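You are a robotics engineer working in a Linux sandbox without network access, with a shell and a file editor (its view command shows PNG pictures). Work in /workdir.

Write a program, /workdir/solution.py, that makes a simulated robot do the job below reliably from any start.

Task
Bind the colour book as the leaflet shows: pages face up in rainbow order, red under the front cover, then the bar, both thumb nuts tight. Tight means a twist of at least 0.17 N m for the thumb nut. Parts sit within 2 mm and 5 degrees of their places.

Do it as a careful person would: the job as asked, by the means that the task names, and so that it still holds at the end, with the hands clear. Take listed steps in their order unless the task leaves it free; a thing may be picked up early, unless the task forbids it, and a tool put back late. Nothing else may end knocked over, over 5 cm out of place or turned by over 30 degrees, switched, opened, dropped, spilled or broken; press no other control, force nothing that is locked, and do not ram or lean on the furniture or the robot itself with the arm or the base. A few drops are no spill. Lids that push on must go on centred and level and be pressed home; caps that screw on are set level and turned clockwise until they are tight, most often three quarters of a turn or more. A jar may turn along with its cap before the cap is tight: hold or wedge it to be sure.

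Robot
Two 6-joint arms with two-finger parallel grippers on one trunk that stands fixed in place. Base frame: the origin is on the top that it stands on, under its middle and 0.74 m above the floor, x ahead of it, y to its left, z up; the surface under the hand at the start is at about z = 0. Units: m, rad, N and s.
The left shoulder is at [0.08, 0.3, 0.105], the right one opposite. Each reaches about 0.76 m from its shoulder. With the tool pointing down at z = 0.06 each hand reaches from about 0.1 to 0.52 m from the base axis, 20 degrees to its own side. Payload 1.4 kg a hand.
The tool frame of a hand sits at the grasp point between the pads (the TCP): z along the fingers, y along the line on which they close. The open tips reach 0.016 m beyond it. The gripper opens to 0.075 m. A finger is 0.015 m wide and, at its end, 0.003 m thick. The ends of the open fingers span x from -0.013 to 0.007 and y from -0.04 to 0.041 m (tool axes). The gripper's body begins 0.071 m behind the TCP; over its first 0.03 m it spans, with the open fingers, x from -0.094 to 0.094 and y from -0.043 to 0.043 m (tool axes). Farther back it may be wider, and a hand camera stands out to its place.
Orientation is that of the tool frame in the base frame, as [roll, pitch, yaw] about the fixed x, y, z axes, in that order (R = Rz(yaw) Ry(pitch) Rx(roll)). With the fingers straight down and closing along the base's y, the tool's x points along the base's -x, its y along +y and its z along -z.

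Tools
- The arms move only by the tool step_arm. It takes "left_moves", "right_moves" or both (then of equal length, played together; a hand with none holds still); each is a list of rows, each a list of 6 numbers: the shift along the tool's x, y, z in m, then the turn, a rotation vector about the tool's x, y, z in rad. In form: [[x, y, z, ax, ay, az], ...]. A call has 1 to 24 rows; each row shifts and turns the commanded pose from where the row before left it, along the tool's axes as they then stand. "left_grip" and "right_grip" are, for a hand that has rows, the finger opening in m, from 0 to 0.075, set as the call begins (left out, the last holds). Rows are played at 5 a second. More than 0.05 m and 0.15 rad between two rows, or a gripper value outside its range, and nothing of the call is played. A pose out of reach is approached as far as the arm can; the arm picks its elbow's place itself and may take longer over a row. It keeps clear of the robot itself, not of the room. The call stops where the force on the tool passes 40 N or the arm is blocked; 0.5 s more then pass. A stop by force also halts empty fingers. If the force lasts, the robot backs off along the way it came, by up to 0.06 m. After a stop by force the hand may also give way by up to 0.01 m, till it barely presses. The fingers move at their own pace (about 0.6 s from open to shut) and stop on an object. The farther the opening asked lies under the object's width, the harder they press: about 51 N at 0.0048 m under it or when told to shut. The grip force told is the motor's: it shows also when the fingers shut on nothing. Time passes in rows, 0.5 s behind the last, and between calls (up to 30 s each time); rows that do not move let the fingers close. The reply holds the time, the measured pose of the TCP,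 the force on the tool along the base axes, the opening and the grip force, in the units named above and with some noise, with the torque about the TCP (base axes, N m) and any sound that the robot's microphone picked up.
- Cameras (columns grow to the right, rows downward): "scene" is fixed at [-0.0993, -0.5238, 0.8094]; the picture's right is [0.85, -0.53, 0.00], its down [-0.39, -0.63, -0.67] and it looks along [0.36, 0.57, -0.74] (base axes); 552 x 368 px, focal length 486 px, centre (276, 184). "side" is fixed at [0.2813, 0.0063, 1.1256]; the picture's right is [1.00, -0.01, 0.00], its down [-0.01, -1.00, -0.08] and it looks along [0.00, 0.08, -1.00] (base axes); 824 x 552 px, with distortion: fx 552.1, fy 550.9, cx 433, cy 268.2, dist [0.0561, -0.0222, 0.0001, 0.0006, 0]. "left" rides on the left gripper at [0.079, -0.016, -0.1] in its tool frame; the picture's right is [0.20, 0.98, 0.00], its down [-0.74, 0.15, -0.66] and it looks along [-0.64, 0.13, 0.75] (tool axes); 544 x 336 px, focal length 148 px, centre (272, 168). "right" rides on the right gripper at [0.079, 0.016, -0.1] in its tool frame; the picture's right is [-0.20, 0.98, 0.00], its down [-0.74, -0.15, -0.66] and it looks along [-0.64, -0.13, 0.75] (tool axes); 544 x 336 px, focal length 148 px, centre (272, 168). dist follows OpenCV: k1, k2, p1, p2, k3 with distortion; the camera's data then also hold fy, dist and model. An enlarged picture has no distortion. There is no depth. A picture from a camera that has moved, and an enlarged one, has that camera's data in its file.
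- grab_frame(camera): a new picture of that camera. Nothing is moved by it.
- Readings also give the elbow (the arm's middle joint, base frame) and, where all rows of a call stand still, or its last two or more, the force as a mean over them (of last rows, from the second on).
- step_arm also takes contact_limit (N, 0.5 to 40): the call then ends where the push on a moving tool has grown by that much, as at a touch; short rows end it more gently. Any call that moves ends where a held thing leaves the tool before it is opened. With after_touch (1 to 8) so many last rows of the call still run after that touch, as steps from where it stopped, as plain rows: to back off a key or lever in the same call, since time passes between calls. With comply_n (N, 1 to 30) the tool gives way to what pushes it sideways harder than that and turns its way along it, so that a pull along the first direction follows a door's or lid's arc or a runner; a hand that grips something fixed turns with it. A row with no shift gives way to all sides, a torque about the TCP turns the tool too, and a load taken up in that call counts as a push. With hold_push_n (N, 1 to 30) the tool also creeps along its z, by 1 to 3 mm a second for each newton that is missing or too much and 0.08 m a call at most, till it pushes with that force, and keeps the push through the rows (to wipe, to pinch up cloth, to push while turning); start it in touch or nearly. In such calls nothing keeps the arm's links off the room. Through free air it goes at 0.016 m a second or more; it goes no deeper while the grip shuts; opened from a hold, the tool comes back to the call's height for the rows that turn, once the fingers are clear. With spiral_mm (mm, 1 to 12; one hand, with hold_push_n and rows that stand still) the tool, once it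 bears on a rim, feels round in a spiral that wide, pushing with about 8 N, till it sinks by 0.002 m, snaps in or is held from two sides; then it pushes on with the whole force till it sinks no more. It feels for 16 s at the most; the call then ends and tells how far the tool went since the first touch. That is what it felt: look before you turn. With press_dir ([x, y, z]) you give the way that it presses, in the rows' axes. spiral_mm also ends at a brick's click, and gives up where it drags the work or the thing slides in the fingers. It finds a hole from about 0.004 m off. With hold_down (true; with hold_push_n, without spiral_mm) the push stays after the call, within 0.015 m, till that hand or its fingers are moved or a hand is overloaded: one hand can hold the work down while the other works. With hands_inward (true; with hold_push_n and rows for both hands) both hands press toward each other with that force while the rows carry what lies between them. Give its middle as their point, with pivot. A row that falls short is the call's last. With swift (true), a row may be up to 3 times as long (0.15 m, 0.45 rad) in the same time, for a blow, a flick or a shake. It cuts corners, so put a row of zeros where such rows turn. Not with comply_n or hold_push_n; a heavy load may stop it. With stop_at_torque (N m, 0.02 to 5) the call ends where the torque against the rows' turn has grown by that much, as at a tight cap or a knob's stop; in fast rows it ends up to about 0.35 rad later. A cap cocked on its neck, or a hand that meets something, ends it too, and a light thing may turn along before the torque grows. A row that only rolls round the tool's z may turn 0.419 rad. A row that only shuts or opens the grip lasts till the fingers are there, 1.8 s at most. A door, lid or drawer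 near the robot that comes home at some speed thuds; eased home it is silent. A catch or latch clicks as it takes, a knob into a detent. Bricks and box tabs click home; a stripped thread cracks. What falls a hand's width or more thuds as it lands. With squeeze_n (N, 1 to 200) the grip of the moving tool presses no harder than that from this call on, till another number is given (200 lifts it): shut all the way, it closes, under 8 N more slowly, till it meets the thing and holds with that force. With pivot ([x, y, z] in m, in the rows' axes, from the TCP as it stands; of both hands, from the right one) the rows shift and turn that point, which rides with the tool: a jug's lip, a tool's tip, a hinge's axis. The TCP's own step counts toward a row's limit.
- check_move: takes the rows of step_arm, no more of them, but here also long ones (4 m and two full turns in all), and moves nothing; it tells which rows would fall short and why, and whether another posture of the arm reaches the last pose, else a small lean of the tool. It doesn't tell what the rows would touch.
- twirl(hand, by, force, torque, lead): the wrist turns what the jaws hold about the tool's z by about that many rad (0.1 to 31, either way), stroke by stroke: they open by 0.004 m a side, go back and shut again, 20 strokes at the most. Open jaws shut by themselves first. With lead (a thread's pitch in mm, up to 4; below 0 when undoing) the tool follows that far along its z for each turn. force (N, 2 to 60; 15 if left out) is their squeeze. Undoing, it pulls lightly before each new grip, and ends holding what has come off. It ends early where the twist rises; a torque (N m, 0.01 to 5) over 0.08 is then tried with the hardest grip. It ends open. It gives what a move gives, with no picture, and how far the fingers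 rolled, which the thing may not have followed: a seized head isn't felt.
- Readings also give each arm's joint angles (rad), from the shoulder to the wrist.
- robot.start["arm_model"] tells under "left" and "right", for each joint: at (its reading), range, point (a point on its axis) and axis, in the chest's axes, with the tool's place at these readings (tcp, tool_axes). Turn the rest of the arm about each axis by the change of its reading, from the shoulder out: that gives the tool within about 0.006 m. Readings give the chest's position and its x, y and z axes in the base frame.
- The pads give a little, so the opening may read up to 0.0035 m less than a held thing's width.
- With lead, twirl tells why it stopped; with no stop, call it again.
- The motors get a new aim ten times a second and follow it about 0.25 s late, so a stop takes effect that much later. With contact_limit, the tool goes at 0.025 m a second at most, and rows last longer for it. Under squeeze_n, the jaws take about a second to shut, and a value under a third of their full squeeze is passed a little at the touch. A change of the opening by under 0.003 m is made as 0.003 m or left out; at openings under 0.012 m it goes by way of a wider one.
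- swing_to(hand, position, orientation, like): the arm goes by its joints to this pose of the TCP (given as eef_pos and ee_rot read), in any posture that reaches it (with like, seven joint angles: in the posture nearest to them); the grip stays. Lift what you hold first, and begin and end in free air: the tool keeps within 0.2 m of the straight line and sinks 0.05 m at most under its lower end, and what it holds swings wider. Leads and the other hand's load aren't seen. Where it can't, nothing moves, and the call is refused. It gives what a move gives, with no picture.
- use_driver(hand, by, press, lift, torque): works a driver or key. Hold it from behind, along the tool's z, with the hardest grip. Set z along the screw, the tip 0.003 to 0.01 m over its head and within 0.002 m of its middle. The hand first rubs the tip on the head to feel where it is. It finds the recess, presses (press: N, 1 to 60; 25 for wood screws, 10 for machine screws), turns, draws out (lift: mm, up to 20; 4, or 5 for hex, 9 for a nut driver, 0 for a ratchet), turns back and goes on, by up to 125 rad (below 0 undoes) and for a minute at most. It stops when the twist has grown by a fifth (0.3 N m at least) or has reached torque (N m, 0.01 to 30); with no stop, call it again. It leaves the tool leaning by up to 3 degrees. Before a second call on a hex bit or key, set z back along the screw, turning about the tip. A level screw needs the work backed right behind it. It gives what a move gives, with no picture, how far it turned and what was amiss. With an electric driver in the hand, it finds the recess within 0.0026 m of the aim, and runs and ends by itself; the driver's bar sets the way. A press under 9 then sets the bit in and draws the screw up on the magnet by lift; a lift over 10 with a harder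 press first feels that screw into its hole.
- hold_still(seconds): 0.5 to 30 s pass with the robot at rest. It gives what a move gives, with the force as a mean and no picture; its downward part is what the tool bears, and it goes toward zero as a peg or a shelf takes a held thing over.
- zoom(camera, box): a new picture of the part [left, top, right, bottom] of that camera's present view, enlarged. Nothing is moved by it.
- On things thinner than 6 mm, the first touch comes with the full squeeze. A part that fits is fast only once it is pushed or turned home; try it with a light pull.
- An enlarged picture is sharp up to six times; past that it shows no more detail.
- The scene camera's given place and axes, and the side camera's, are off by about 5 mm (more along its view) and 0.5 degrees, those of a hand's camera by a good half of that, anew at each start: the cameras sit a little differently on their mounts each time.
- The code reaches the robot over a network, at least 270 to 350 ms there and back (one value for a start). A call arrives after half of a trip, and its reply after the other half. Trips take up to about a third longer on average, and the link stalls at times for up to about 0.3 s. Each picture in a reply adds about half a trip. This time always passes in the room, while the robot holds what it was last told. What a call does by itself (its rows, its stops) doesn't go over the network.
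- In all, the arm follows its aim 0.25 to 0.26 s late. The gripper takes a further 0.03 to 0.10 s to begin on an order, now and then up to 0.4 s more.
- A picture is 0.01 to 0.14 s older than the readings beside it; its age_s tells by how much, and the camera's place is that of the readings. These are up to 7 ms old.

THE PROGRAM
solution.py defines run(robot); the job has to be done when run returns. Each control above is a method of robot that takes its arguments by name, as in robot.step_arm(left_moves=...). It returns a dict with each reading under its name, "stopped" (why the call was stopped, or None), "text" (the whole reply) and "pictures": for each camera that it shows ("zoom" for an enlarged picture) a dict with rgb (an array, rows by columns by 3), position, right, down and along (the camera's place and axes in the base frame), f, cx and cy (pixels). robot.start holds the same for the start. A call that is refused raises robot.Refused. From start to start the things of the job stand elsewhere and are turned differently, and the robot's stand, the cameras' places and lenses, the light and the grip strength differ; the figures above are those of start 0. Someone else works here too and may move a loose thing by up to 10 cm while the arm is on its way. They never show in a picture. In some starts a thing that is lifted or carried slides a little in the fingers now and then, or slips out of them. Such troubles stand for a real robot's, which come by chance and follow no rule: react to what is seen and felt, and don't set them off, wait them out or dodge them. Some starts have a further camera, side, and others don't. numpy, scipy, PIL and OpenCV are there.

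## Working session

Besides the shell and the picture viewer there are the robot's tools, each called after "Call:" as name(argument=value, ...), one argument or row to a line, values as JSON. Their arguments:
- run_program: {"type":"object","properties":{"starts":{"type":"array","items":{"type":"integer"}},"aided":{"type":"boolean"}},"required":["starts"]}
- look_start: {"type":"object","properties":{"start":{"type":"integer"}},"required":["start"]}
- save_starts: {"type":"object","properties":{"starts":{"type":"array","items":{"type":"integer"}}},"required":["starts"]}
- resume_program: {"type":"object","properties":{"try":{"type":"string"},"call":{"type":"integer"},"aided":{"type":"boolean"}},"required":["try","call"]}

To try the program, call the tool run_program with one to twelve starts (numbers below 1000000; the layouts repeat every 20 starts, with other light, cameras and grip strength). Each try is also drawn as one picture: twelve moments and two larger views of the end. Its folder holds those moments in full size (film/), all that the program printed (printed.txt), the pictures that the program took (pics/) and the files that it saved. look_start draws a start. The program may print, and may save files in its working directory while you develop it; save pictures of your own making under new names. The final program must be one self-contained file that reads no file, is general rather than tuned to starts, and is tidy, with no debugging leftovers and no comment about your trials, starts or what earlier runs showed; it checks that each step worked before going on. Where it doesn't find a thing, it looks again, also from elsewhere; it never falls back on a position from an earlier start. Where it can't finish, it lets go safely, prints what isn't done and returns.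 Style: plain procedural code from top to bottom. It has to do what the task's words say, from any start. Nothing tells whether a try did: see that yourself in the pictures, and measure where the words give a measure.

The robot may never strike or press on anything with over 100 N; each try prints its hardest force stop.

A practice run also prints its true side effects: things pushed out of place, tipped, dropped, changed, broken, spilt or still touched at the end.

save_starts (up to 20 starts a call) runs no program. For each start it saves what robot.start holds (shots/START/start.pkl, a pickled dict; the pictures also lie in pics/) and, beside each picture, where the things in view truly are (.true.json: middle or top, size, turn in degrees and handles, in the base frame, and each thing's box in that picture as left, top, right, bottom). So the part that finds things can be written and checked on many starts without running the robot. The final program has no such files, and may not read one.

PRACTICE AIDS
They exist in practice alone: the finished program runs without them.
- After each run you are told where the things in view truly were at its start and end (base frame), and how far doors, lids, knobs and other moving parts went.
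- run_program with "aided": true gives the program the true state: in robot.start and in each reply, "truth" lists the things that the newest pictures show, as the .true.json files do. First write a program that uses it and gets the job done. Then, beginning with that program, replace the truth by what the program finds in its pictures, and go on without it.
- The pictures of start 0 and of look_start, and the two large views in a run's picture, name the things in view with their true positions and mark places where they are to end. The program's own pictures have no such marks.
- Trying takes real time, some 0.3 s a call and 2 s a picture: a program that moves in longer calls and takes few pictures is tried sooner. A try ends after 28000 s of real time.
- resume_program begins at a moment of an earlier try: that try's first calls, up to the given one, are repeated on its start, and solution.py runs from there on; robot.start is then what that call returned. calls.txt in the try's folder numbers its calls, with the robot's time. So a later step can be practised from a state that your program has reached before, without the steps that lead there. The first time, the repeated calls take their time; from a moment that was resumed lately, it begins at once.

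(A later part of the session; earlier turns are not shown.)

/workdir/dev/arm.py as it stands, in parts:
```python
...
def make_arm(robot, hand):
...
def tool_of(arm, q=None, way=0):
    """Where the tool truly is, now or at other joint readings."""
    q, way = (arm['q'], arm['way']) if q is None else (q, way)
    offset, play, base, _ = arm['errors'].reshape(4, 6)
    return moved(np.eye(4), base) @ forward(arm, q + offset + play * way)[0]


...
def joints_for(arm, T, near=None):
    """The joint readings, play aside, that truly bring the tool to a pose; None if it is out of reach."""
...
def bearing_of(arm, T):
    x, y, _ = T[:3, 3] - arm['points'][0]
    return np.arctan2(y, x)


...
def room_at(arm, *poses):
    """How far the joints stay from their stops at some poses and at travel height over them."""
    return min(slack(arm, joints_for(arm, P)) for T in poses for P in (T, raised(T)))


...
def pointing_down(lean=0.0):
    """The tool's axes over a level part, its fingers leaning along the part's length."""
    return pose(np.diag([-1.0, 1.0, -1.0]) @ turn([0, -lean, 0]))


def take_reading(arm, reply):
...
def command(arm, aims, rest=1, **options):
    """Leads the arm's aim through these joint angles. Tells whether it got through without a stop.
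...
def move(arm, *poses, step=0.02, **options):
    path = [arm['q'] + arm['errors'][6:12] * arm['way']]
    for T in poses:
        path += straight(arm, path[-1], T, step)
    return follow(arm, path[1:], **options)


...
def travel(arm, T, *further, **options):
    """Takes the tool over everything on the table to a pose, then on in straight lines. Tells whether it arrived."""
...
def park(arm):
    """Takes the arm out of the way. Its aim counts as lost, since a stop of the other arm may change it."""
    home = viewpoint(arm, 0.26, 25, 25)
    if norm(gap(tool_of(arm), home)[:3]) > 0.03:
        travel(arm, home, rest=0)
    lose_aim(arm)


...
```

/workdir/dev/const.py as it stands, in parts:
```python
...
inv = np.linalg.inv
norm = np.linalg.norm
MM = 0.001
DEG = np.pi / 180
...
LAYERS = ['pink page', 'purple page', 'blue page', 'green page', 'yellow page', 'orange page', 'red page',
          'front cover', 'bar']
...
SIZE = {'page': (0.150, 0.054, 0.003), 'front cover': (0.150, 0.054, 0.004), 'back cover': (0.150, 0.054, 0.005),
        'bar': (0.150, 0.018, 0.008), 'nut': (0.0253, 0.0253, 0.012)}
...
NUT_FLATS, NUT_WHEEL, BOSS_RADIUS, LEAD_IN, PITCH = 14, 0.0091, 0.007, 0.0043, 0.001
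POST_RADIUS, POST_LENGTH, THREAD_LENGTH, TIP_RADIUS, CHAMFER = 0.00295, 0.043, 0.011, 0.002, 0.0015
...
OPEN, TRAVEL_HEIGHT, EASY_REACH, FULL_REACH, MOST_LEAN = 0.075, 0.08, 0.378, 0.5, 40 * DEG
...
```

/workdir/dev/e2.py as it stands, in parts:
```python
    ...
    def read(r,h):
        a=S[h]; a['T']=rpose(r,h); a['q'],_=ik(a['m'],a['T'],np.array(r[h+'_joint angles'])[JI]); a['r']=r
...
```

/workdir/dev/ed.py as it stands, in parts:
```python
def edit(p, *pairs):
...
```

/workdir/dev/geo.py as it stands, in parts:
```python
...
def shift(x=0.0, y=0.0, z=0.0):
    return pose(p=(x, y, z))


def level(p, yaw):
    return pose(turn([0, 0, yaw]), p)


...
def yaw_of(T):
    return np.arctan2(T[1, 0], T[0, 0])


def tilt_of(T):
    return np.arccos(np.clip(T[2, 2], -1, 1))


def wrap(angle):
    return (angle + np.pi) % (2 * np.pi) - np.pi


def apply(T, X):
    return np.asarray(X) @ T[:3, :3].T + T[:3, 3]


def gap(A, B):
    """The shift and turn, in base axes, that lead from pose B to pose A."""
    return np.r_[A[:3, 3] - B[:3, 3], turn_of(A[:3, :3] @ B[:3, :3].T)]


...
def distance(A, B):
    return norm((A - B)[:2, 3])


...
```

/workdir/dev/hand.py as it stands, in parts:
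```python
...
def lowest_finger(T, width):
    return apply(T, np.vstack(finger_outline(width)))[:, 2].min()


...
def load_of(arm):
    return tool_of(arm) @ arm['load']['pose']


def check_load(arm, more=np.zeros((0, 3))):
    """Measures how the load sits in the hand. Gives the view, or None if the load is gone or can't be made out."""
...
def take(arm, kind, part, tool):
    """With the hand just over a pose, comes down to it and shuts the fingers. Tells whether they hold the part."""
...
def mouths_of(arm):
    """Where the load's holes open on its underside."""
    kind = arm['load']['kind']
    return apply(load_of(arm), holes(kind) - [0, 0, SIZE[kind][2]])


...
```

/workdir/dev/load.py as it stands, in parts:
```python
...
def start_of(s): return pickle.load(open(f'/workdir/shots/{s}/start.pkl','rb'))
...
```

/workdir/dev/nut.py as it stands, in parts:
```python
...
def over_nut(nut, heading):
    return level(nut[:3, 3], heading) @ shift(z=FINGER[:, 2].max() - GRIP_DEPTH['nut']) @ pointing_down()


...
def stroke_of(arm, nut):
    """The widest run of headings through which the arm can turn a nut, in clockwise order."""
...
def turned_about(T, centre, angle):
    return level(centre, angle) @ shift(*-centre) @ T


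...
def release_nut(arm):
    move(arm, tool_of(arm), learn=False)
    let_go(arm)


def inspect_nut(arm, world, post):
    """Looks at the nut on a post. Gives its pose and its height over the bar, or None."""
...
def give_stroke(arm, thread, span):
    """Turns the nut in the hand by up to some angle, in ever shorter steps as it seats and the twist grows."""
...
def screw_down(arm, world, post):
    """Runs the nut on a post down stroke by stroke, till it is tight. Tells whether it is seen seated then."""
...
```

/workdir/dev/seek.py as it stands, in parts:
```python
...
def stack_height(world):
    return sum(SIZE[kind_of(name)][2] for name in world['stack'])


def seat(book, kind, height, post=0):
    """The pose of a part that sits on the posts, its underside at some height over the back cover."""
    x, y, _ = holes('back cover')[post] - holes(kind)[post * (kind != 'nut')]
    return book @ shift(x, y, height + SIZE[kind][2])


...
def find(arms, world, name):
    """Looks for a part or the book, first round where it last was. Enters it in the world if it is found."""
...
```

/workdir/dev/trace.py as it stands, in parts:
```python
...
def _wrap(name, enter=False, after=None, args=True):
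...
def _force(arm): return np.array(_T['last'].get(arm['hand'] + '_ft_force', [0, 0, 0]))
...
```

View /tmp/a.png

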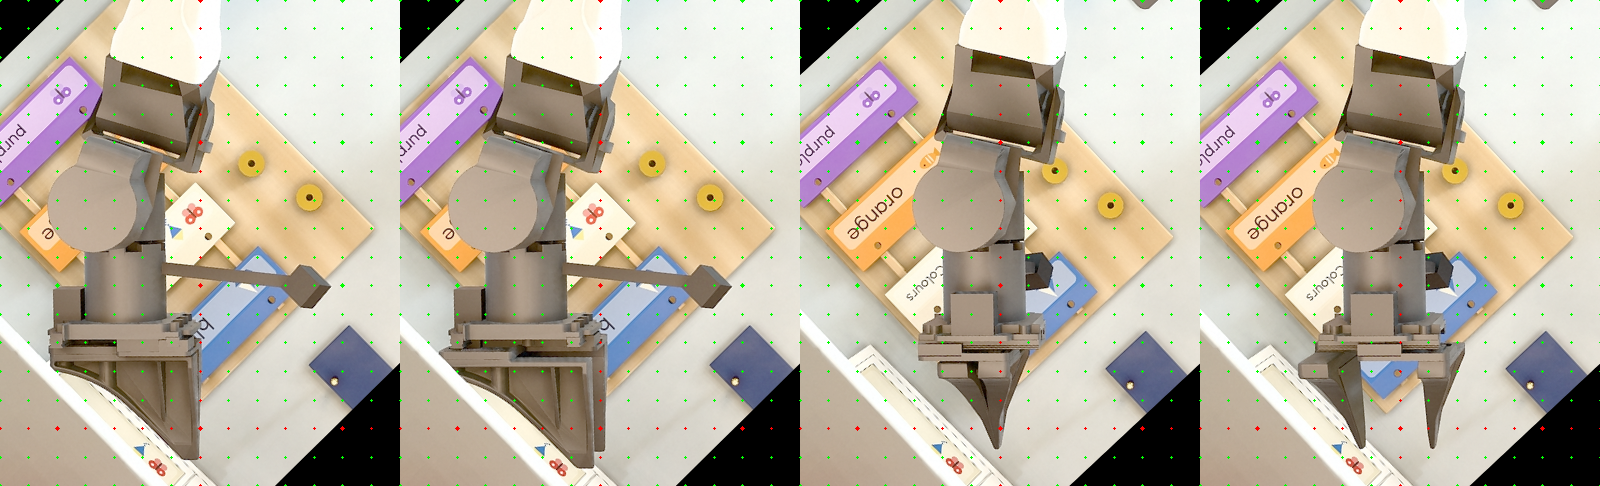

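```bash
cd /workdir && cat dev/seek.py; cat dev/ed.py; sed -n 120,251p dev/vis.py
```

```text
# ---------------------------------------------------------------- keeping track of things
# The world holds where each loose part was last seen, the pose of the back cover as 'book', and what is on it.

def inspect(arm, kind, guess, spread=NEAR):
    """A close look at a part that lies near a guessed pose."""
    return measure(past_load(arm, look(arm, solid_of(kind, guess), 12)), kind, guess, spread)


def inspect_fallen(arm, point):
    """A close look at a nut that lies near a point, any way up."""
    return measure_fallen(past_load(arm, look(arm, arc(point, 0.03, 0)[:, :3])), point)


def wheel_of(nut):
    return apply(nut, [0, 0, -NUT_WHEEL / 2])


def stack_height(world):
    return sum(SIZE[kind_of(name)][2] for name in world['stack'])


def seat(book, kind, height, post=0):
    """The pose of a part that sits on the posts, its underside at some height over the back cover."""
    x, y, _ = holes('back cover')[post] - holes(kind)[post * (kind != 'nut')]
    return book @ shift(x, y, height + SIZE[kind][2])


def tips_of(book):
    return apply(book, holes('back cover') + [0, 0, POST_LENGTH])


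def top_of(world):
    """The kind of the book's top layer, and its pose on the back cover."""
    kind = kind_of(world['stack'][-1]) if world['stack'] else 'back cover'
    return kind, seat(np.eye(4), kind, stack_height(world) - SIZE[kind][2])


def measure_top(arm, world, book, spread):
    """A close look at the book's top layer, past the nuts that are on it."""
    kind, top = top_of(world)
    view = past_load(arm, look(arm, np.vstack([solid_of(kind, book @ top), tips_of(book)]), 12))
    nuts = [solid_of('nut', seat(book, 'nut', stack_height(world) + 0.004, post)) for post in world['nuts on']]
    return measure(without(view, nuts), kind, book @ top, spread, turnable=False)


def inspect_book(arm, world, book, spread=NEAR):
    """A close look at the book: fits its top layer, then its bare posts. Gives both fits, or None."""
    top = measure_top(arm, world, book, spread)
    if not sound(top, 0.4, 0.65):
        return None
    bare = [post for post in (0, 1) if post not in world['nuts on']]
    guess = levelled(top['pose']) @ inv(top_of(world)[1])
    if not bare:
        return top, dict(pose=guess)
    posts = measure_posts(top['view'], guess, np.array([MM, MM, 0.7 * MM, 0.006, 0.006, 0.01]), bare)
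    return (top, posts) if min(posts['found'][post] for post in bare) > 0.4 else None


def upright(book):
    """The back cover's pose, made level without moving the posts' tips."""
    return level(tips_of(book).mean(0), yaw_of(book)) @ shift(0, -HOLE_Y, -POST_LENGTH)


def note_book(world, book):
    """Enters where the book stands and how it is turned. Its height stays, since only a touch tells that well."""
    world['book'] = level([*upright(book)[:2, 3], world['book height']], yaw_of(book))


def covers(kind, T, point):
    return (np.abs(apply(inv(T), point)[:2]) < np.array(SIZE[kind][:2]) / 2 + 0.004).all()


def has_colour(fit, world, name, doubt=0.0):
    """Whether no sheet that can still be seen matches a fit's colour better than the named one, but for a doubt."""
    gaps = {sheet: min(colour_gap(fit['colour'], known[sheet]) for known in (world['colours'], HUE_AND_SATURATION))
            for sheet in world['colours'] if sheet == name or sheet not in world['stack'][:-1]}
    return gaps[name] <= min(gaps.values()) + doubt


def scan(arm, world, kinds):
    """The parts of some kinds that show from where the hand is, each confirmed in a close look."""
    view, found = past_load(arm, look(arm)), []
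    for kind in kinds:
        height = SIZE['back cover'][2] + stack_height(world) if kind == 'book' else 0.012
        shape = 'page' if kind == 'book' else kind
        for guess in candidates(view, shape, height, 9 if shape == 'page' else 5):
            if any(covers(fit['kind'], fit['pose'], guess[:3, 3]) for fit in found):
                continue
            rough = measure(view, shape, guess, ROUGH)
            if not sound(rough, 0.15, 0.5):
                continue
            if kind == 'book' or (kind == 'page' and not world['stack'] and navy(rough['colour'])):
                for way_round in (np.eye(4), HALF_TURN):
                    book = rough['pose'] @ way_round @ shift(z=-stack_height(world))
                    fits = inspect_book(arm, world, book, ROUGH)
                    if fits:
                        found.append(dict(fits[0], book=fits[1]['pose']))
                        break
                if fits or kind == 'book':
                    continue
            if rim_and_bore(rough) < 1.1 if kind == 'nut' else rough['holes'] < 0.03:
                continue
            fit = inspect(arm, kind, rough['pose'], ROUGH)
            if kind == 'page' and has_colour(fit, world, 'front cover'):
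                fit = measure(fit['view'], 'front cover', fit['pose'], NEAR)
            if genuine(fit):
                found.append(fit)
    return found


def scan_for_nuts(arm, world):
    """The nuts that show from where the hand is, on the table or on the book, whichever way up they lie."""
    view = past_load(arm, look(arm))
    points = [guess[:3, 3] for guess in candidates(view, 'nut', 0.012, 8)]
    if 'book' in world:
        points += [guess[:3, 3] for guess in candidates(view, 'nut', 0.04, 8)
                   if covers('back cover', world['book'], guess[:3, 3])]
    for point in points:
        if reach_to(arm, point) < FULL_REACH:
            fit = inspect_fallen(arm, point)
            if genuine(fit) and brass_share(fit) > 0.7 and wheel_of(fit['pose'])[2] > 0:
                yield fit


def rim_and_bore(fit):
    return np.mean(fit['sides']) + (support(fit, 4) or 0)


def genuine(fit):
    """Whether a fit shows a part of the kit, and not some other outline."""
    if fit['kind'] == 'nut':
        return sound(fit) and rim_and_bore(fit) > 1.35 and 15 < fit['colour'][0] < 70
    return sound(fit) and fit['holes'] > 0.08 and (support(fit, 4, 5) or 0) > 0.45


def survey(arm, world):
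    """Looks over the arm's side of the table, and calibrates the arm by what it sees."""
    mounted = False
    for place in VIEWPOINTS[:SURVEYED]:
        if travel(arm, viewpoint(arm, *place)):
            mounted = mounted or calibrate_mount(arm)
            for fit in scan(arm, world, ('page', 'bar', 'nut')):
                note_sighting(arm, fit)
            calibrate(arm)
    park(arm)


def name_marks(arms, world):
    """Enters what the surveys found in the world, and tells the pages apart by their colours."""
    marks = []
    for mark in sorted((mark for arm in arms for mark in arm['marks']), key=lambda mark: -len(mark['colours'])):
        if all(distance(mark['pose'], other['pose']) > 0.03 for other in marks):
            marks.append(mark)
    for kind, names in (('back cover', ['book']), ('bar', ['bar']), ('nut', NUTS)):
        world.update(zip(names, (mark['pose'] for mark in marks if mark['kind'] == kind)))
    world['last seen'].update({name: world[NUTS[0]] for name in NUTS if NUTS[0] in world})
    sheets = [mark for mark in marks if mark['kind'] in ('page', 'front cover')]
    world['boards'] = [mark['pose'] for mark in sheets]
    if sheets:
        costs = np.array([[np.median([colour_gap(colour, reference) for colour in mark['colours']])
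                           for reference in HUE_AND_SATURATION.values()] for mark in sheets])
        for row, column in zip(*linear_sum_assignment(costs ** 2)):
            name, seen = list(HUE_AND_SATURATION)[column], sheets[row]['colours']
            world[name] = sheets[row]['pose']
            world['colours'][name] = min(seen, key=lambda one: sum(colour_gap(one, other) for other in seen))


def is_part(fit, world, name, doubt=0.0):
    """Whether a fit shows the loose part of that name."""
    if kind_of(name) in ('bar', 'nut'):
        taken = tips_of(world['book'])[world['nuts on']] if world['nuts on'] else []
        return all(norm(tip - fit['pose'][:3, 3]) > 0.03 for tip in taken)
    return 'book' not in fit and has_colour(fit, world, name, doubt)


def strike(world, name, last):
    """Marks a thing as lost, and notes where to look for it first."""
    world.pop(name, None)
    world['last seen'][name] = last


def find(arms, world, name):
    """Looks for a part or the book, first round where it last was. Enters it in the world if it is found."""
    kind = 'book' if name == 'book' else 'page' if name == 'front cover' else kind_of(name)
    places = [(arm, viewpoint(arm, *place)) for place in VIEWPOINTS for arm in arms]
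    if name in world['last seen']:
        places.sort(key=lambda place: distance(place[1], world['last seen'][name]))
    for arm, T in places:
        make_way(arms, arm)
        if not travel(arm, T):
            continue
        for fit in scan_for_nuts(arm, world) if kind == 'nut' else scan(arm, world, [kind]):
            if reach_to(arm, fit['pose'][:3, 3]) < FULL_REACH and (name == 'book' or is_part(fit, world, name)):
                if name == 'book':
                    note_book(world, fit['book'])
                else:
                    world[name] = resting(fit['pose'])
                return True
    return False


def resting(T):
    return levelled(T) if tilt_of(T) < 3.5 * DEG else T
def edit(p, *pairs):
    p='/workdir/dev/'+p+'.py'; s=open(p).read()
    for a,b in pairs:
        if isinstance(a,tuple):
            i=s.index(a[0]); a=s[i:s.index(a[1],i) if a[1] else None]
        assert s.count(a)==1,(p,a,s.count(a))
        s=s.replace(a,b)
    open(p,'w').write(s)


def make_view(picture, camera, tool=None, width=0.0):
    """A picture with the pose of its camera, and the part of it that the gripper leaves clear."""
    rgb = np.asarray(picture['rgb'], np.float32)
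    view = dict(rgb=rgb, camera=camera, tool=tool, f=picture['f'], fields={},
                centre=np.array([picture['cx'], picture['cy']]) - 0.5)
    view['image'] = cv2.GaussianBlur(rgb @ OPPONENT, (0, 0), 0.7)
    view['clear'] = np.pad(np.ones(np.subtract(rgb.shape[:2], 4), np.float32), 2)
    return view if tool is None else without(view, [apply(tool, solid) for solid in finger_outline(width) + [PALM]])


def without(view, solids, margin=3):
    """The same view, less what some convex solids hide."""
    hidden = np.zeros(view['clear'].shape, np.uint8)
    for solid in solids:
        corners = project(view, solid).clip(-9999, 9999).round().astype(np.int32)
        cv2.fillPoly(hidden, [cv2.convexHull(corners)], 1)
    hidden = cv2.dilate(hidden, np.ones((2 * margin + 1, 2 * margin + 1)))
    return dict(view, clear=view['clear'] * (1 - hidden), fields={})


def through_hole(view, kind, T, hole):
    """The same view, less all that doesn't show through one hole of a part."""
    clear = view['clear']
    for z in (0, -SIZE[kind][2]):
        rim = project(view, apply(T, arc(holes(kind)[hole] + [0, 0, z], HOLE_RADIUS - 0.3 * MM, 0, 24)[:, :3]))
        clear = clear * cv2.fillPoly(np.zeros_like(clear), [rim.round().astype(np.int32)], 1)
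    return dict(view, clear=clear, fields={})


def edge_field(image):
    """Thin edges as vectors of doubled angle, of length 1 where the edge is plain to see."""
    gx, gy = cv2.Sobel(image, -1, 1, 0) / 8, cv2.Sobel(image, -1, 0, 1) / 8
    z = ((gx + 1j * gy) ** 2).sum(2)
    g, angle = np.sqrt(np.abs(z)), np.angle(z) / 2
    grid = np.dstack(np.meshgrid(np.arange(g.shape[1]), np.arange(g.shape[0])))
    normal = np.dstack([np.cos(angle), np.sin(angle)])
    ridge = (g >= sample(g, grid + normal)) & (g >= sample(g, grid - normal))
    strength = ridge * g ** 2 / (g ** 2 + FAINT_EDGE ** 2)
    return (np.dstack([np.cos(2 * angle), np.sin(2 * angle)]) * strength[..., None]).astype(np.float32)


def blurred_field(view, blur):
    fields = view['fields']
    if 0 not in fields:
        fields[0] = edge_field(view['image']) * view['clear'][..., None]
    if blur not in fields:
        fields[blur] = cv2.GaussianBlur(fields[0], (0, 0), blur) * (blur * 2.5)
    return fields[blur]


def normals_at(view, X, along):
    uv = project(view, X)
    t = project(view, X + along * 1e-4) - uv
    return uv, t[..., ::-1] * [-1, 1] / (norm(t, axis=-1, keepdims=True) + 1e-12)


def match(view, edges, T, offsets, blur):
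    """How well an outline lies on the picture's edges at each of many offsets from a pose."""
    R = Rotation.from_rotvec(offsets[:, 3:]).as_matrix() @ T[:3, :3]
    X = edges[:, :3] @ R.transpose(0, 2, 1) + (T[:3, 3] + offsets[:, :3])[:, None]
    uv, n = normals_at(view, X, edges[:, 3:6] @ R.transpose(0, 2, 1))
    z = sample(blurred_field(view, blur), uv)
    fit = z[..., 0] * (n[..., 0] ** 2 - n[..., 1] ** 2) + z[..., 1] * 2 * n[..., 0] * n[..., 1]
    return (fit.clip(-0.2, 1) + 0.3 * (1 - sample(view['clear'], uv))).mean(1)


def eye_in(view, T):
    return apply(inv(T), view['camera'][:3, 3])


def pixel_size(view, T):
    return apply(inv(view['camera']), T[:3, 3])[2] / view['f']


def search(view, edges, T, spread):
    """A random search, from coarse to fine, for the pose near T that fits an outline best."""
    rng = np.random.default_rng(0)
    spread = np.asarray(spread, float)
    reach = max(spread[:3].max(), spread[3:].max() * np.abs(edges[:, :3]).max() / 2) / pixel_size(view, T)
    offsets = rng.normal(size=(1200, 6)) * spread
    offsets[0] = 0
    for step in range(9):
        blur = min((1, 1.5, 2, 3, 4, 6), key=lambda b: abs(b - reach * 0.4 * 0.7 ** step))
        score = match(view, edges, T, offsets, blur) - 0.003 * ((offsets / (spread + 1e-9)) ** 2).sum(1)
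        best = offsets[np.argsort(-score)[:30]]
        noise = (best[rng.integers(30, size=300)] - best[rng.integers(30, size=300)]) * 0.4
        noise += rng.normal(size=(300, 6)) * spread * 0.3 * 0.7 ** step
        offsets = np.vstack([best, best[rng.integers(30, size=300)] + noise])
    return moved(T, offsets[0])


def edge_hits(view, edges, T, reach):
    """For each point of an outline: its pixel, its normal, how far off the edge is, and how sure that is."""
    uv, n = normals_at(view, apply(T, edges[:, :3]), edges[:, 3:6] @ T[:3, :3].T)
    s = np.arange(-reach - 0.75, reach + 0.76, 0.25)
    across = uv[:, None] + n[:, None] * s[:, None]
    along = n[:, None, ::-1] * [-0.7, 0.7]
    profile = sum(sample(view['image'], across + k * along) for k in (-1, 0, 1)) / 3
    g = norm(profile[:, 4:] - profile[:, :-4], axis=2)
    g, s = (g[:, :-2] + 2 * g[:, 1:-1] + g[:, 2:]) / 4, s[3:-3]
    peaks = (g[:, 1:-1] >= g[:, :-2]) & (g[:, 1:-1] >= g[:, 2:])
    k = (peaks * g[:, 1:-1] * np.exp(-0.5 * (s[1:-1] / reach * 1.5) ** 2)).argmax(1)
    rows = np.arange(len(g))
    a, b, c = g[rows, k], g[rows, k + 1], g[rows, k + 2]
    offset = s[k + 1] + 0.125 * ((a - c) / (a - 2 * b + c - 1e-6)).clip(-1, 1)
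    clear = sample(view['clear'], uv) > 0.99
    return uv, n, offset, clear * peaks[rows, k] * b ** 2 / (b ** 2 + FAINT_EDGE ** 2), clear


def refine(view, edges, T, prior, spread, reaches=(3, 2, 2, 1.5)):
    """Fits an outline to a fraction of a pixel."""
    stiffness = np.diag(1 / (np.asarray(spread) + 1e-7) ** 2)
    for reach in reaches:
        uv, n, offset, weight, clear = edge_hits(view, edges, T, reach)
        J = np.array([((project(view, apply(moved(T, d), edges[:, :3])) - uv) * n).sum(1) / 1e-5
                      for d in np.eye(6) * 1e-5]).T
        d = np.zeros(6)
        for _ in range(5):
            w = weight / (1 + ((J @ d - offset) / (reach / 4)) ** 2) / EDGE_NOISE ** 2
            information = J.T @ (J * w[:, None])
            d = np.linalg.solve(information + stiffness, J.T @ (w * offset) + stiffness @ gap(prior, T))
        T = moved(T, d)
    return dict(pose=T, information=information, numbers=edges[:, 6], clear=clear,
                hits=weight * (np.abs(J @ d - offset) < 1.0))


def support(fit, *numbers, least=5):
    """The share of some edges that was found, of what was in view; None if too little was in view."""
    chosen = np.isin(fit['numbers'], numbers) & fit['clear']
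    return float(fit['hits'][chosen].mean()) if chosen.sum() >= least else None
```

```bash
cd /workdir && cp -r dev/nut.py dev/nut_pre035.txt && python3 - <<'EOF'
import sys; sys.path.insert(0,'dev')
from ed import edit
edit('const',
 (("# Tightening:", "# Places to look"), '''# A hand presses on a nut while it runs it down, so that the book stays put, until it feels the twist of its seating.
# That press adds to the twist. So the nut is tightened without it, while the other hand holds the book down.
PRESS, SEATED, TIGHT, HOLD_DOWN = 11, 0.05, 0.28, (14, 17, 20, 20, 20)

'''),
 ("OPEN, TRAVEL_HEIGHT", '''HAND_BALLS = MM * np.array([[0, 0, 2, 16], [-15, 0, -24, 26], [-50, 0, -32, 20], [-44, 0, -100, 34], [-44, 0, -165, 60],
                            [-44, 0, -240, 50], [35, 0, -105, 20], [79, 0, -100, 30]]
                           + [[x, y, -58, 24] for x in (-76, -44, -12) for y in (-27, 27)])
FINGERTIP, WRIST = 0.0157, (-0.044, 0, -0.24)
OPEN, TRAVEL_HEIGHT'''))
edit('nut',
 ("FINGER[:, 2].max()", "FINGERTIP"),
 (("def turn_nut", "def release_nut"), '''def turn_nut(arm, tool, centre, start, end, press, sought):
    """Turns the nut clockwise from one angle to another.

    Gives the twist felt beyond that of a nut that runs freely, read over again near a sought one; None after a stop.
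    """
    angles = np.linspace(start, end, int(end - start) + 2)[1:]
    if not move(arm, *(turned_about(tool, centre, -angle) for angle in angles), learn=False, push=press):
        return None
    arm['twists'].append(arm['twist'])
    readings, free = [arm['twist']], np.median(arm['twists'][:20])
    while len(readings) < 3 and np.mean(readings) - free > sought - 0.02 and command(arm, []):
        readings.append(arm['twist'])
    return np.mean(readings) - free


'''),
 (("def clear_of_bar", "def add_nut"), '''def clear_of_bar(arm, height):
    """Whether the fingers hold the nut well, and stay clear of the bar when the nut is some height over it."""
    if check_load(arm) is None:
        return False
    depth = load_of(arm)[2, 3] - lowest_finger(tool_of(arm), arm['width'])
    return 0.004 < depth < SIZE['nut'][2] + max(height, 0) - 0.3 * MM


def regrip(arm, nut, heading, height):
    """Takes hold of a nut on its post, at least some height over the bar. Tells whether that went well."""
    tool = over_nut(nut, heading)
    return travel(arm, shift(z=0.004) @ tool, learn=False) and take(arm, 'nut', nut, tool) and clear_of_bar(arm, height)


def running_stroke(arm, thread, span):
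    """Turns the nut in the hand by some angle or till it seats, in short steps once it is near the bar."""
    tool, centre, turned = tool_of(arm), mouths_of(arm)[0], 0.0
    while turned < span - 0.05 and not thread['seated']:
        step = min(max(0.35, (thread['height'] - MM) / PITCH * 2 * np.pi), span - turned)
        twist = turn_nut(arm, tool, centre, turned, turned + step, PRESS, SEATED)
        if twist is None:
            return
        turned += step
        thread.update(seated=twist > SEATED, height=thread['height'] - step / (2 * np.pi) * PITCH)


def run_down(arm, world, post):
    """Runs the nut on a post down stroke by stroke. Tells whether it is both felt and seen to sit on the bar."""
    thread = world['threads'][post]
    for _ in range(60):
        seen = inspect_nut(arm, world, post)
        if seen is None:
            return False
        nut, height = seen
        turned_along = abs(wrap(yaw_of(world['book']) - thread['book yaw']))
        if height < 1.5 * MM and (thread['seated'] or turned_along > 20 * DEG):
            return True
        thread.update(seated=False, height=np.clip(thread['height'], height - 1.5 * MM, height + 0.5 * MM))
        headings = stroke_of(arm, nut)
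        if len(headings) < 4 or turned_along > 40 * DEG:
            return False
        if regrip(arm, nut, headings[0], thread['height'] - 1.5 * MM):
            running_stroke(arm, thread, headings[0] - headings[-1])
        release_nut(arm)
    return False


'''),
 ("with the arm that can turn it farthest there, and tightens it.", "with the arm that can turn it farthest there, and runs it down to the bar."),
 ("""stack_height(world), 'twist': 0.0,
                                      'tight': False, 'book yaw'""", """stack_height(world), 'seated': False,
                                      'book yaw'"""),
 ("                give_stroke(arm, world", "                running_stroke(arm, world"),
 ("        if screw_down(arm, world, post):\n            return True\n    return False\n", '''        if run_down(arm, world, post):
            return True
    return False


def gap_between_hands(A, B):
    centres, radii = HAND_BALLS[:, :3], HAND_BALLS[:, 3]
    return (norm(apply(A, centres)[:, None] - apply(B, centres), axis=2) - radii - radii[:, None]).min()


def holds_on_cover(arm, world):
    """The poses in which an arm can set its shut fingers on the front cover, its hand lying low and on its side."""
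    shoulder, top = arm['points'][0, :2], stack_height(world) - SIZE['bar'][2]
    for along, aside, lean, roll in product((-0.05, -0.025, 0, 0.025, 0.05), range(-60, 61, 15), (50, 62), (-90, 90)):
        spot = world['book'] @ shift(along, -0.009, top)
        tool = (level(spot[:3, 3], bearing_of(arm, spot) + aside * DEG) @ pointing_down(lean * DEG)
                @ level([0, 0, -FINGERTIP], roll * DEG))
        forearm = np.linspace(shoulder, apply(tool, WRIST)[:2], 12)
        if (tool[:3, 2] @ spot[:3, 1] > 0.3 and norm(forearm, axis=1).min() > 0.085
                and norm(forearm[-1] - shoulder * [1, -1]) > 0.14 and room_at(arm, tool) > 0.15):
            yield tool


def plan_hold(helper, arm, world, nut):
    """A hold on the book that leaves the other arm a wide stroke at a nut, and that stroke's headings; or None."""
    stroke, plans = stroke_of(arm, nut), []
    for hold in holds_on_cover(helper, world):
        gaps = np.array([gap_between_hands(hold, over_nut(nut, heading)) for heading in stroke])
        runs = [[]]
        for heading, room in zip(stroke, gaps):
            runs.append(runs[-1] + [heading] if room > 0.015 else [])
        headings = max(runs, key=len)
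        if len(headings) > 6:
            plans.append((min(len(headings), 30) + 100 * distance(hold, nut) + 200 * gaps.max(), hold, headings))
    return max(plans, key=lambda plan: plan[0])[1:] if plans else None


def hold_book(arm, hold, force):
    """Sets the fingers down and presses ever harder. Tells whether they have come to rest on the front cover."""
    down = travel(arm, shift(z=0.012) @ hold, **{arm['hand'] + '_grip': 0.0})
    for share in (0, 0.15, 0.4, 0.7, 1):
        down = down and move(arm, hold, step=0.004, learn=False, push=share * force)
    return down and norm(gap(tool_of(arm), hold)[:3]) < 0.02


def tightening_stroke(arm, helper, span, bearing):
    """Turns the nut in the hand by some angle, or till it is 'tight', or till the book has 'slipped' round.

    A slip shows in the bearing from one hand to the other.
    """
    tool, centre, turned = tool_of(arm), mouths_of(arm)[0], 0.0
    while turned < span - 0.05:
        step = min(0.2, span - turned)
        twist = turn_nut(arm, tool, centre, turned, turned + step, -1, TIGHT)
        if twist is not None and twist > TIGHT and clear_of_bar(arm, 0):
            return 'tight'
        if twist is None or abs(wrap(bearing_between(arm, helper) - bearing)) > 10 * DEG:
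            return 'slipped'
        turned += step
    return 'turned'


def bearing_between(arm, other):
    x, y, _ = (tool_of(other) - tool_of(arm))[:3, 3]
    return np.arctan2(y, x)


def turn_till_tight(arm, helper, nut, headings):
    """Gives a seated nut stroke after stroke while the book is held. Tells whether it has got tight."""
    bearing = None
    for _ in range(16):
        outcome = 'slipped'
        if regrip(arm, nut, headings[0], 0):
            bearing = bearing_between(arm, helper) if bearing is None else bearing
            outcome = tightening_stroke(arm, helper, headings[0] - headings[-1], bearing)
        release_nut(arm)
        if outcome != 'turned':
            return outcome == 'tight'
    return False


def tighten(arms, world, post):
    """Tightens a nut while the other hand holds the book down, and looks whether it sits on the bar then."""
    tight = False
    for force in HOLD_DOWN:
        if 'book' not in world and not find(arms, world, 'book'):
            return False
        goal = seat(world['book'], 'nut', POST_LENGTH, post)
        helper, arm = sorted(arms, key=lambda arm: len(stroke_of(arm, goal)))
        park(helper)
        seen = inspect_nut(arm, world, post)
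        if seen and tight and seen[1] < 1.5 * MM:
            return True
        plan = seen and plan_hold(helper, arm, world, seen[0])
        if plan:
            park(arm)
            tight = hold_book(helper, plan[0], force) and turn_till_tight(arm, helper, seen[0], plan[1])
            park(arm)
            move(helper, tool_of(helper), learn=False)
    return False
'''),
 (("    steps += [(add_nut", "    try:"), '''    for action, outcome in ((add_nut, 'on its post'), (tighten, 'tight')):
        steps += [(action, post, f'{side} nut {outcome}') for post, side in enumerate(('left', 'right'))]
'''))
edit('const',("import cv2\n","from itertools import product\n\nimport cv2\n"))
edit('trace',("'screw_down', 'set_on'","'run_down', 'tighten', 'hold_book', 'turn_till_tight', 'set_on'"),
 (("_wrap('turn_nut'","_wrap('comes_along'"),'''def _rel():
    t = _T['last'].get('truth', [])
    return ' '.join('%s%d' % (x['name'][-3], x['yaw']) for x in sorted(t, key=lambda x: -x['centre'][1]) if x['name'] in ('binding bar', 'thumb nut') and x['centre'][2] > 0.03)
_wrap('turn_nut', args=False, after=lambda r, arm, tool, c, a, b, p, s: 'to %.2f press %.0f raw %.2f lag %.1f w%.1f F%s %s %s' % (b, p, arm['twist'], (arm['aims'] - arm['q'])[5] * 1e3, arm['width'] * 1e3, _force(arm), _p(tool_of(arm)), _rel()))
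_wrap('running_stroke', args=False, after=lambda r, arm, t, span: 'span %.2f h %.2f seated %s' % (span, t['height'] * 1e3, t['seated']))
_wrap('tightening_stroke', args=False)
_wrap('bearing_between', args=False, after=lambda r, arm, other: '%.1f deg helper %s F%s' % (r / DEG, _p(tool_of(other)), _force(other)))
_wrap('plan_hold', args=False, after=lambda r, *a: r and 'axis %s headings %.0f..%.0f' % (r[0][:3, 2] * 100, r[1][0] / DEG, r[1][-1] / DEG))
'''),
 ("for _n in ('add_layer', 'add_nut'):\n    if _n in globals(): _keep","for _n in ('add_layer', 'add_nut', 'tighten'):\n    if _n in globals(): _keep"))
EOF
grep -n "take_reading" dev/*.py | grep -v "^dev/e\|^dev/cal"
```

```text
dev/arm.py:17:    take_reading(arm, start)
dev/arm.py:92:def take_reading(arm, reply):
dev/arm.py:110:        take_reading(arm, arm['robot'].swing_to(hand=arm['hand'], position=arm['aim'][:3, 3].tolist(),
dev/arm.py:136:        take_reading(arm, reply)
dev/trace.py:106:            if state['at'] == 'end': take_reading(arm, first); lose_aim(arm)
```

```bash
cd /workdir && python3 - <<'EOF'
import sys; sys.path.insert(0,'dev')
from ed import edit
edit('arm',("    arm['twist'] = reply[hand + '_ft_torque'][2]\n","    arm['twist'], arm['reply'] = reply[hand + '_ft_torque'][2], reply\n"))
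edit('nut',("def bearing_between(arm, other):\n","def bearing_between(arm, other):\n    take_reading(other, arm['reply'])\n"))
edit('trace',("('robot', 'sightings')","('robot', 'sightings', 'reply')"))
EOF
cat > dev/p1.py <<'EOF'
exec(open('dev/load.py').read())
for _f in ('seek','hand','nut'): exec(open(f'/workdir/dev/{_f}.py').read())
class R: start=start_of(0)
arms=[make_arm(R,'left'),make_arm(R,'right')]
paths=[]
def follow(arm,path,**k):
    paths.append([tool_of(arm,q) for q in path]); arm['q']=path[-1]; return True
def set_aim(arm): pass
for x,y in ((0.315,-0.015),(0.28,0.02),(0.31,0.05),(0.31,0.078),(0.33,0.1),(0.294,0.207),(0.35,0.19)):
  for yaw in (-82,-95,-112):
    world=dict(stack=LAYERS,book=level([x,y,0.005],yaw*DEG))
    for post in (0,1):
        nut=seat(world['book'],'nut',stack_height(world),post)
        helper,arm=sorted(arms,key=lambda arm:len(stroke_of(arm,nut)))
        t=time.time(); plan=plan_hold(helper,arm,world,nut); t=time.time()-t
        if not plan: print(x,y,yaw,post,'NONE',len(stroke_of(arm,nut))); continue
        hold,hs=plan
        for a in arms: a['q']=a['zero'].copy(); park(a)
        paths.clear(); travel(helper,shift(z=.012)@hold); P=sum(paths,[])
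        balls=np.array([np.c_[apply(T,HAND_BALLS[:,:3]),HAND_BALLS[:,3]] for T in P]).reshape(-1,4)
        g0=min(gap_between_hands(T,tool_of(arm)) for T in P)
        paths.clear(); travel(arm,over_nut(nut,hs[0])); g1=min(gap_between_hands(T,hold) for T in sum(paths,[]))
        arm['q']=joints_for(arm,over_nut(nut,hs[-1])); paths.clear(); travel(arm,over_nut(nut,hs[0])); g2=min(gap_between_hands(T,hold) for T in sum(paths,[]))
        g3=1
        for h in hs[::-6]:
            arm['q']=joints_for(arm,over_nut(nut,h)); paths.clear(); park(arm); g3=min(g3,*(gap_between_hands(T,hold) for T in sum(paths,[])))
        tip=apply(inv(world['book'])@hold,[0,0,FINGERTIP])
        print(x,y,yaw,post,arm['hand'][0],'along %.0f az %.0f lean %.0f roll %.0f'%(tip[0]*1e3,np.arctan2(hold[1,2],hold[0,2])/DEG,180-tilt_of(hold)/DEG,np.sign(hold[2,1])),'hs %.0f..%.0f of %d'%(hs[0]/DEG,hs[-1]/DEG,5*len(stroke_of(arm,nut))),
          'gaps %.0f %.0f %.0f %.0f'%(g0*1e3,g1*1e3,g2*1e3,g3*1e3),'maxx %.0f minz %.0f pole %.0f'%((balls[:,0]+balls[:,3]).max()*1e3,(balls[:,2]-balls[:,3]).min()*1e3,(norm(balls[:,:2],axis=1)-balls[:,3]).min()*1e3),'t%.1f'%t)
EOF
python3 dev/p1.py
```

```text
0.315 -0.015 -82 0 l along 50 az 73 lean 62 roll 1 hs 65..-155 of 225 gaps 432 55 55 38 maxx 451 minz 29 pole 220 t0.5
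0.315 -0.015 -82 1 r along -50 az -48 lean 62 roll -1 hs 151..-69 of 225 gaps 379 37 37 37 maxx 442 minz 29 pole 151 t0.4
0.315 -0.015 -95 0 l along 50 az 59 lean 62 roll 1 hs 66..-154 of 225 gaps 427 49 49 36 maxx 440 minz 29 pole 183 t0.4
0.315 -0.015 -95 1 r along -50 az -62 lean 62 roll -1 hs 151..-69 of 225 gaps 402 50 50 36 maxx 453 minz 29 pole 181 t0.5
0.315 -0.015 -112 0 l along 50 az 32 lean 62 roll -1 hs 66..-154 of 225 gaps 348 56 31 31 maxx 436 minz 29 pole 106 t0.3
0.315 -0.015 -112 1 r along -50 az -90 lean 62 roll -1 hs 153..-67 of 225 gaps 406 72 72 38 maxx 470 minz 29 pole 252 t0.5
0.28 0.02 -82 0 l along 50 az 66 lean 62 roll 1 hs 65..-155 of 225 gaps 393 54 54 37 maxx 444 minz 29 pole 158 t0.4
0.28 0.02 -82 1 r along -50 az -49 lean 50 roll -1 hs 158..-62 of 225 gaps 405 31 31 21 maxx 413 minz 35 pole 138 t0.3
0.28 0.02 -95 0 l along 50 az 53 lean 50 roll 1 hs 66..-154 of 225 gaps 374 33 33 21 maxx 427 minz 35 pole 129 t0.3
0.28 0.02 -95 1 r along -50 az -62 lean 50 roll -1 hs 159..-61 of 225 gaps 428 48 47 20 maxx 422 minz 35 pole 168 t0.4
0.28 0.02 -112 0 l along 50 az 40 lean 62 roll -1 hs 66..-154 of 225 gaps 329 55 33 33 maxx 437 minz 29 pole 78 t0.2
0.28 0.02 -112 1 r along -50 az -90 lean 62 roll -1 hs 161..-59 of 225 gaps 433 76 76 36 maxx 443 minz 29 pole 242 t0.4
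0.31 0.05 -82 0 l along 50 az 65 lean 62 roll 1 hs 73..-147 of 225 gaps 370 50 50 36 maxx 464 minz 29 pole 173 t0.5
0.31 0.05 -82 1 r along -50 az -56 lean 50 roll -1 hs 158..-62 of 225 gaps 445 33 33 21 maxx 419 minz 35 pole 189 t0.4
0.31 0.05 -95 0 l along 50 az 52 lean 62 roll 1 hs 73..-147 of 225 gaps 354 50 41 37 maxx 453 minz 29 pole 144 t0.4
0.31 0.05 -95 1 r along -50 az -69 lean 62 roll -1 hs 159..-61 of 225 gaps 463 62 62 36 maxx 436 minz 29 pole 227 t0.5
0.31 0.05 -112 0 l along 50 az 39 lean 62 roll 1 hs 73..-147 of 225 gaps 323 57 36 36 maxx 446 minz 29 pole 124 t0.3
0.31 0.05 -112 1 r along -50 az -83 lean 62 roll -1 hs 160..-60 of 225 gaps 466 76 76 36 maxx 446 minz 29 pole 268 t0.5
0.31 0.078 -82 0 l along 50 az 68 lean 62 roll 1 hs 77..-143 of 225 gaps 345 50 50 36 maxx 473 minz 29 pole 170 t0.4
0.31 0.078 -82 1 l along -0 az 42 lean 62 roll -1 hs 66..-59 of 225 gaps 233 18 17 22 maxx 479 minz 29 pole 63 t0.4
0.31 0.078 -95 0 l along 50 az 54 lean 62 roll 1 hs 77..-143 of 225 gaps 332 50 39 38 maxx 463 minz 29 pole 143 t0.4
0.31 0.078 -95 1 l along -25 az -1 lean 50 roll -1 hs -71..-121 of 225 gaps 139 16 16 18 maxx 501 minz 35 pole 136 t0.4
0.31 0.078 -112 0 l along 50 az 41 lean 62 roll 1 hs 77..-143 of 225 gaps 301 59 36 36 maxx 455 minz 29 pole 126 t0.3
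0.31 0.078 -112 1 r along -50 az -79 lean 62 roll -1 hs 163..-57 of 225 gaps 493 76 76 36 maxx 437 minz 29 pole 277 t0.5
0.33 0.1 -82 0 l along 50 az 67 lean 62 roll 1 hs 82..-138 of 225 gaps 324 49 45 36 maxx 486 minz 29 pole 186 t0.5
0.33 0.1 -82 1 l along -25 az 29 lean 62 roll -1 hs 70..-90 of 225 gaps 170 32 20 21 maxx 502 minz 29 pole 62 t0.5
0.33 0.1 -95 0 l along 50 az 54 lean 62 roll 1 hs 82..-138 of 225 gaps 308 52 37 37 maxx 475 minz 29 pole 163 t0.4
0.33 0.1 -95 1 l along -50 az 14 lean 62 roll -1 hs 69..-111 of 225 gaps 131 32 15 22 maxx 522 minz 29 pole 117 t0.4
0.33 0.1 -112 0 l along 50 az 41 lean 62 roll 1 hs 82..-138 of 225 gaps 276 62 38 36 maxx 468 minz 29 pole 151 t0.3
0.33 0.1 -112 1 l along -25 az 13 lean 62 roll -1 hs 2..-63 of 225 gaps 152 16 16 21 maxx 515 minz 29 pole 107 t0.3
0.294 0.207 -82 0 l along 50 az 78 lean 62 roll 1 hs 100..-120 of 225 gaps 224 53 36 36 maxx 509 minz 29 pole 177 t0.4
0.294 0.207 -82 1 l along -0 az 51 lean 62 roll -1 hs 62..-38 of 225 gaps 126 15 15 21 maxx 513 minz 29 pole 73 t0.3
0.294 0.207 -95 0 l along 50 az 64 lean 62 roll -1 hs 100..-120 of 225 gaps 190 69 40 36 maxx 493 minz 29 pole 95 t0.3
0.294 0.207 -95 1 NONE 45
0.294 0.207 -112 0 l along 25 az 36 lean 62 roll 1 hs 98..-97 of 225 gaps 152 60 22 22 maxx 500 minz 29 pole 71 t0.2
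0.294 0.207 -112 1 NONE 45
0.35 0.19 -82 0 l along 50 az 72 lean 62 roll 1 hs 99..-121 of 225 gaps 241 53 37 37 maxx 522 minz 29 pole 220 t0.5
0.35 0.19 -82 1 l along -25 az 32 lean 62 roll -1 hs 84..-81 of 225 gaps 97 23 16 22 maxx 539 minz 29 pole 130 t0.5
0.35 0.19 -95 0 l along 50 az 58 lean 62 roll 1 hs 98..-122 of 225 gaps 229 62 37 36 maxx 510 minz 29 pole 206 t0.4
0.35 0.19 -95 1 l along -0 az 30 lean 62 roll -1 hs 57..-73 of 225 gaps 115 17 14 21 maxx 531 minz 29 pole 119 t0.4
0.35 0.19 -112 0 l along 50 az 45 lean 62 roll -1 hs 97..-123 of 225 gaps 170 83 35 35 maxx 505 minz 29 pole 83 t0.3
0.35 0.19 -112 1 NONE 45
```

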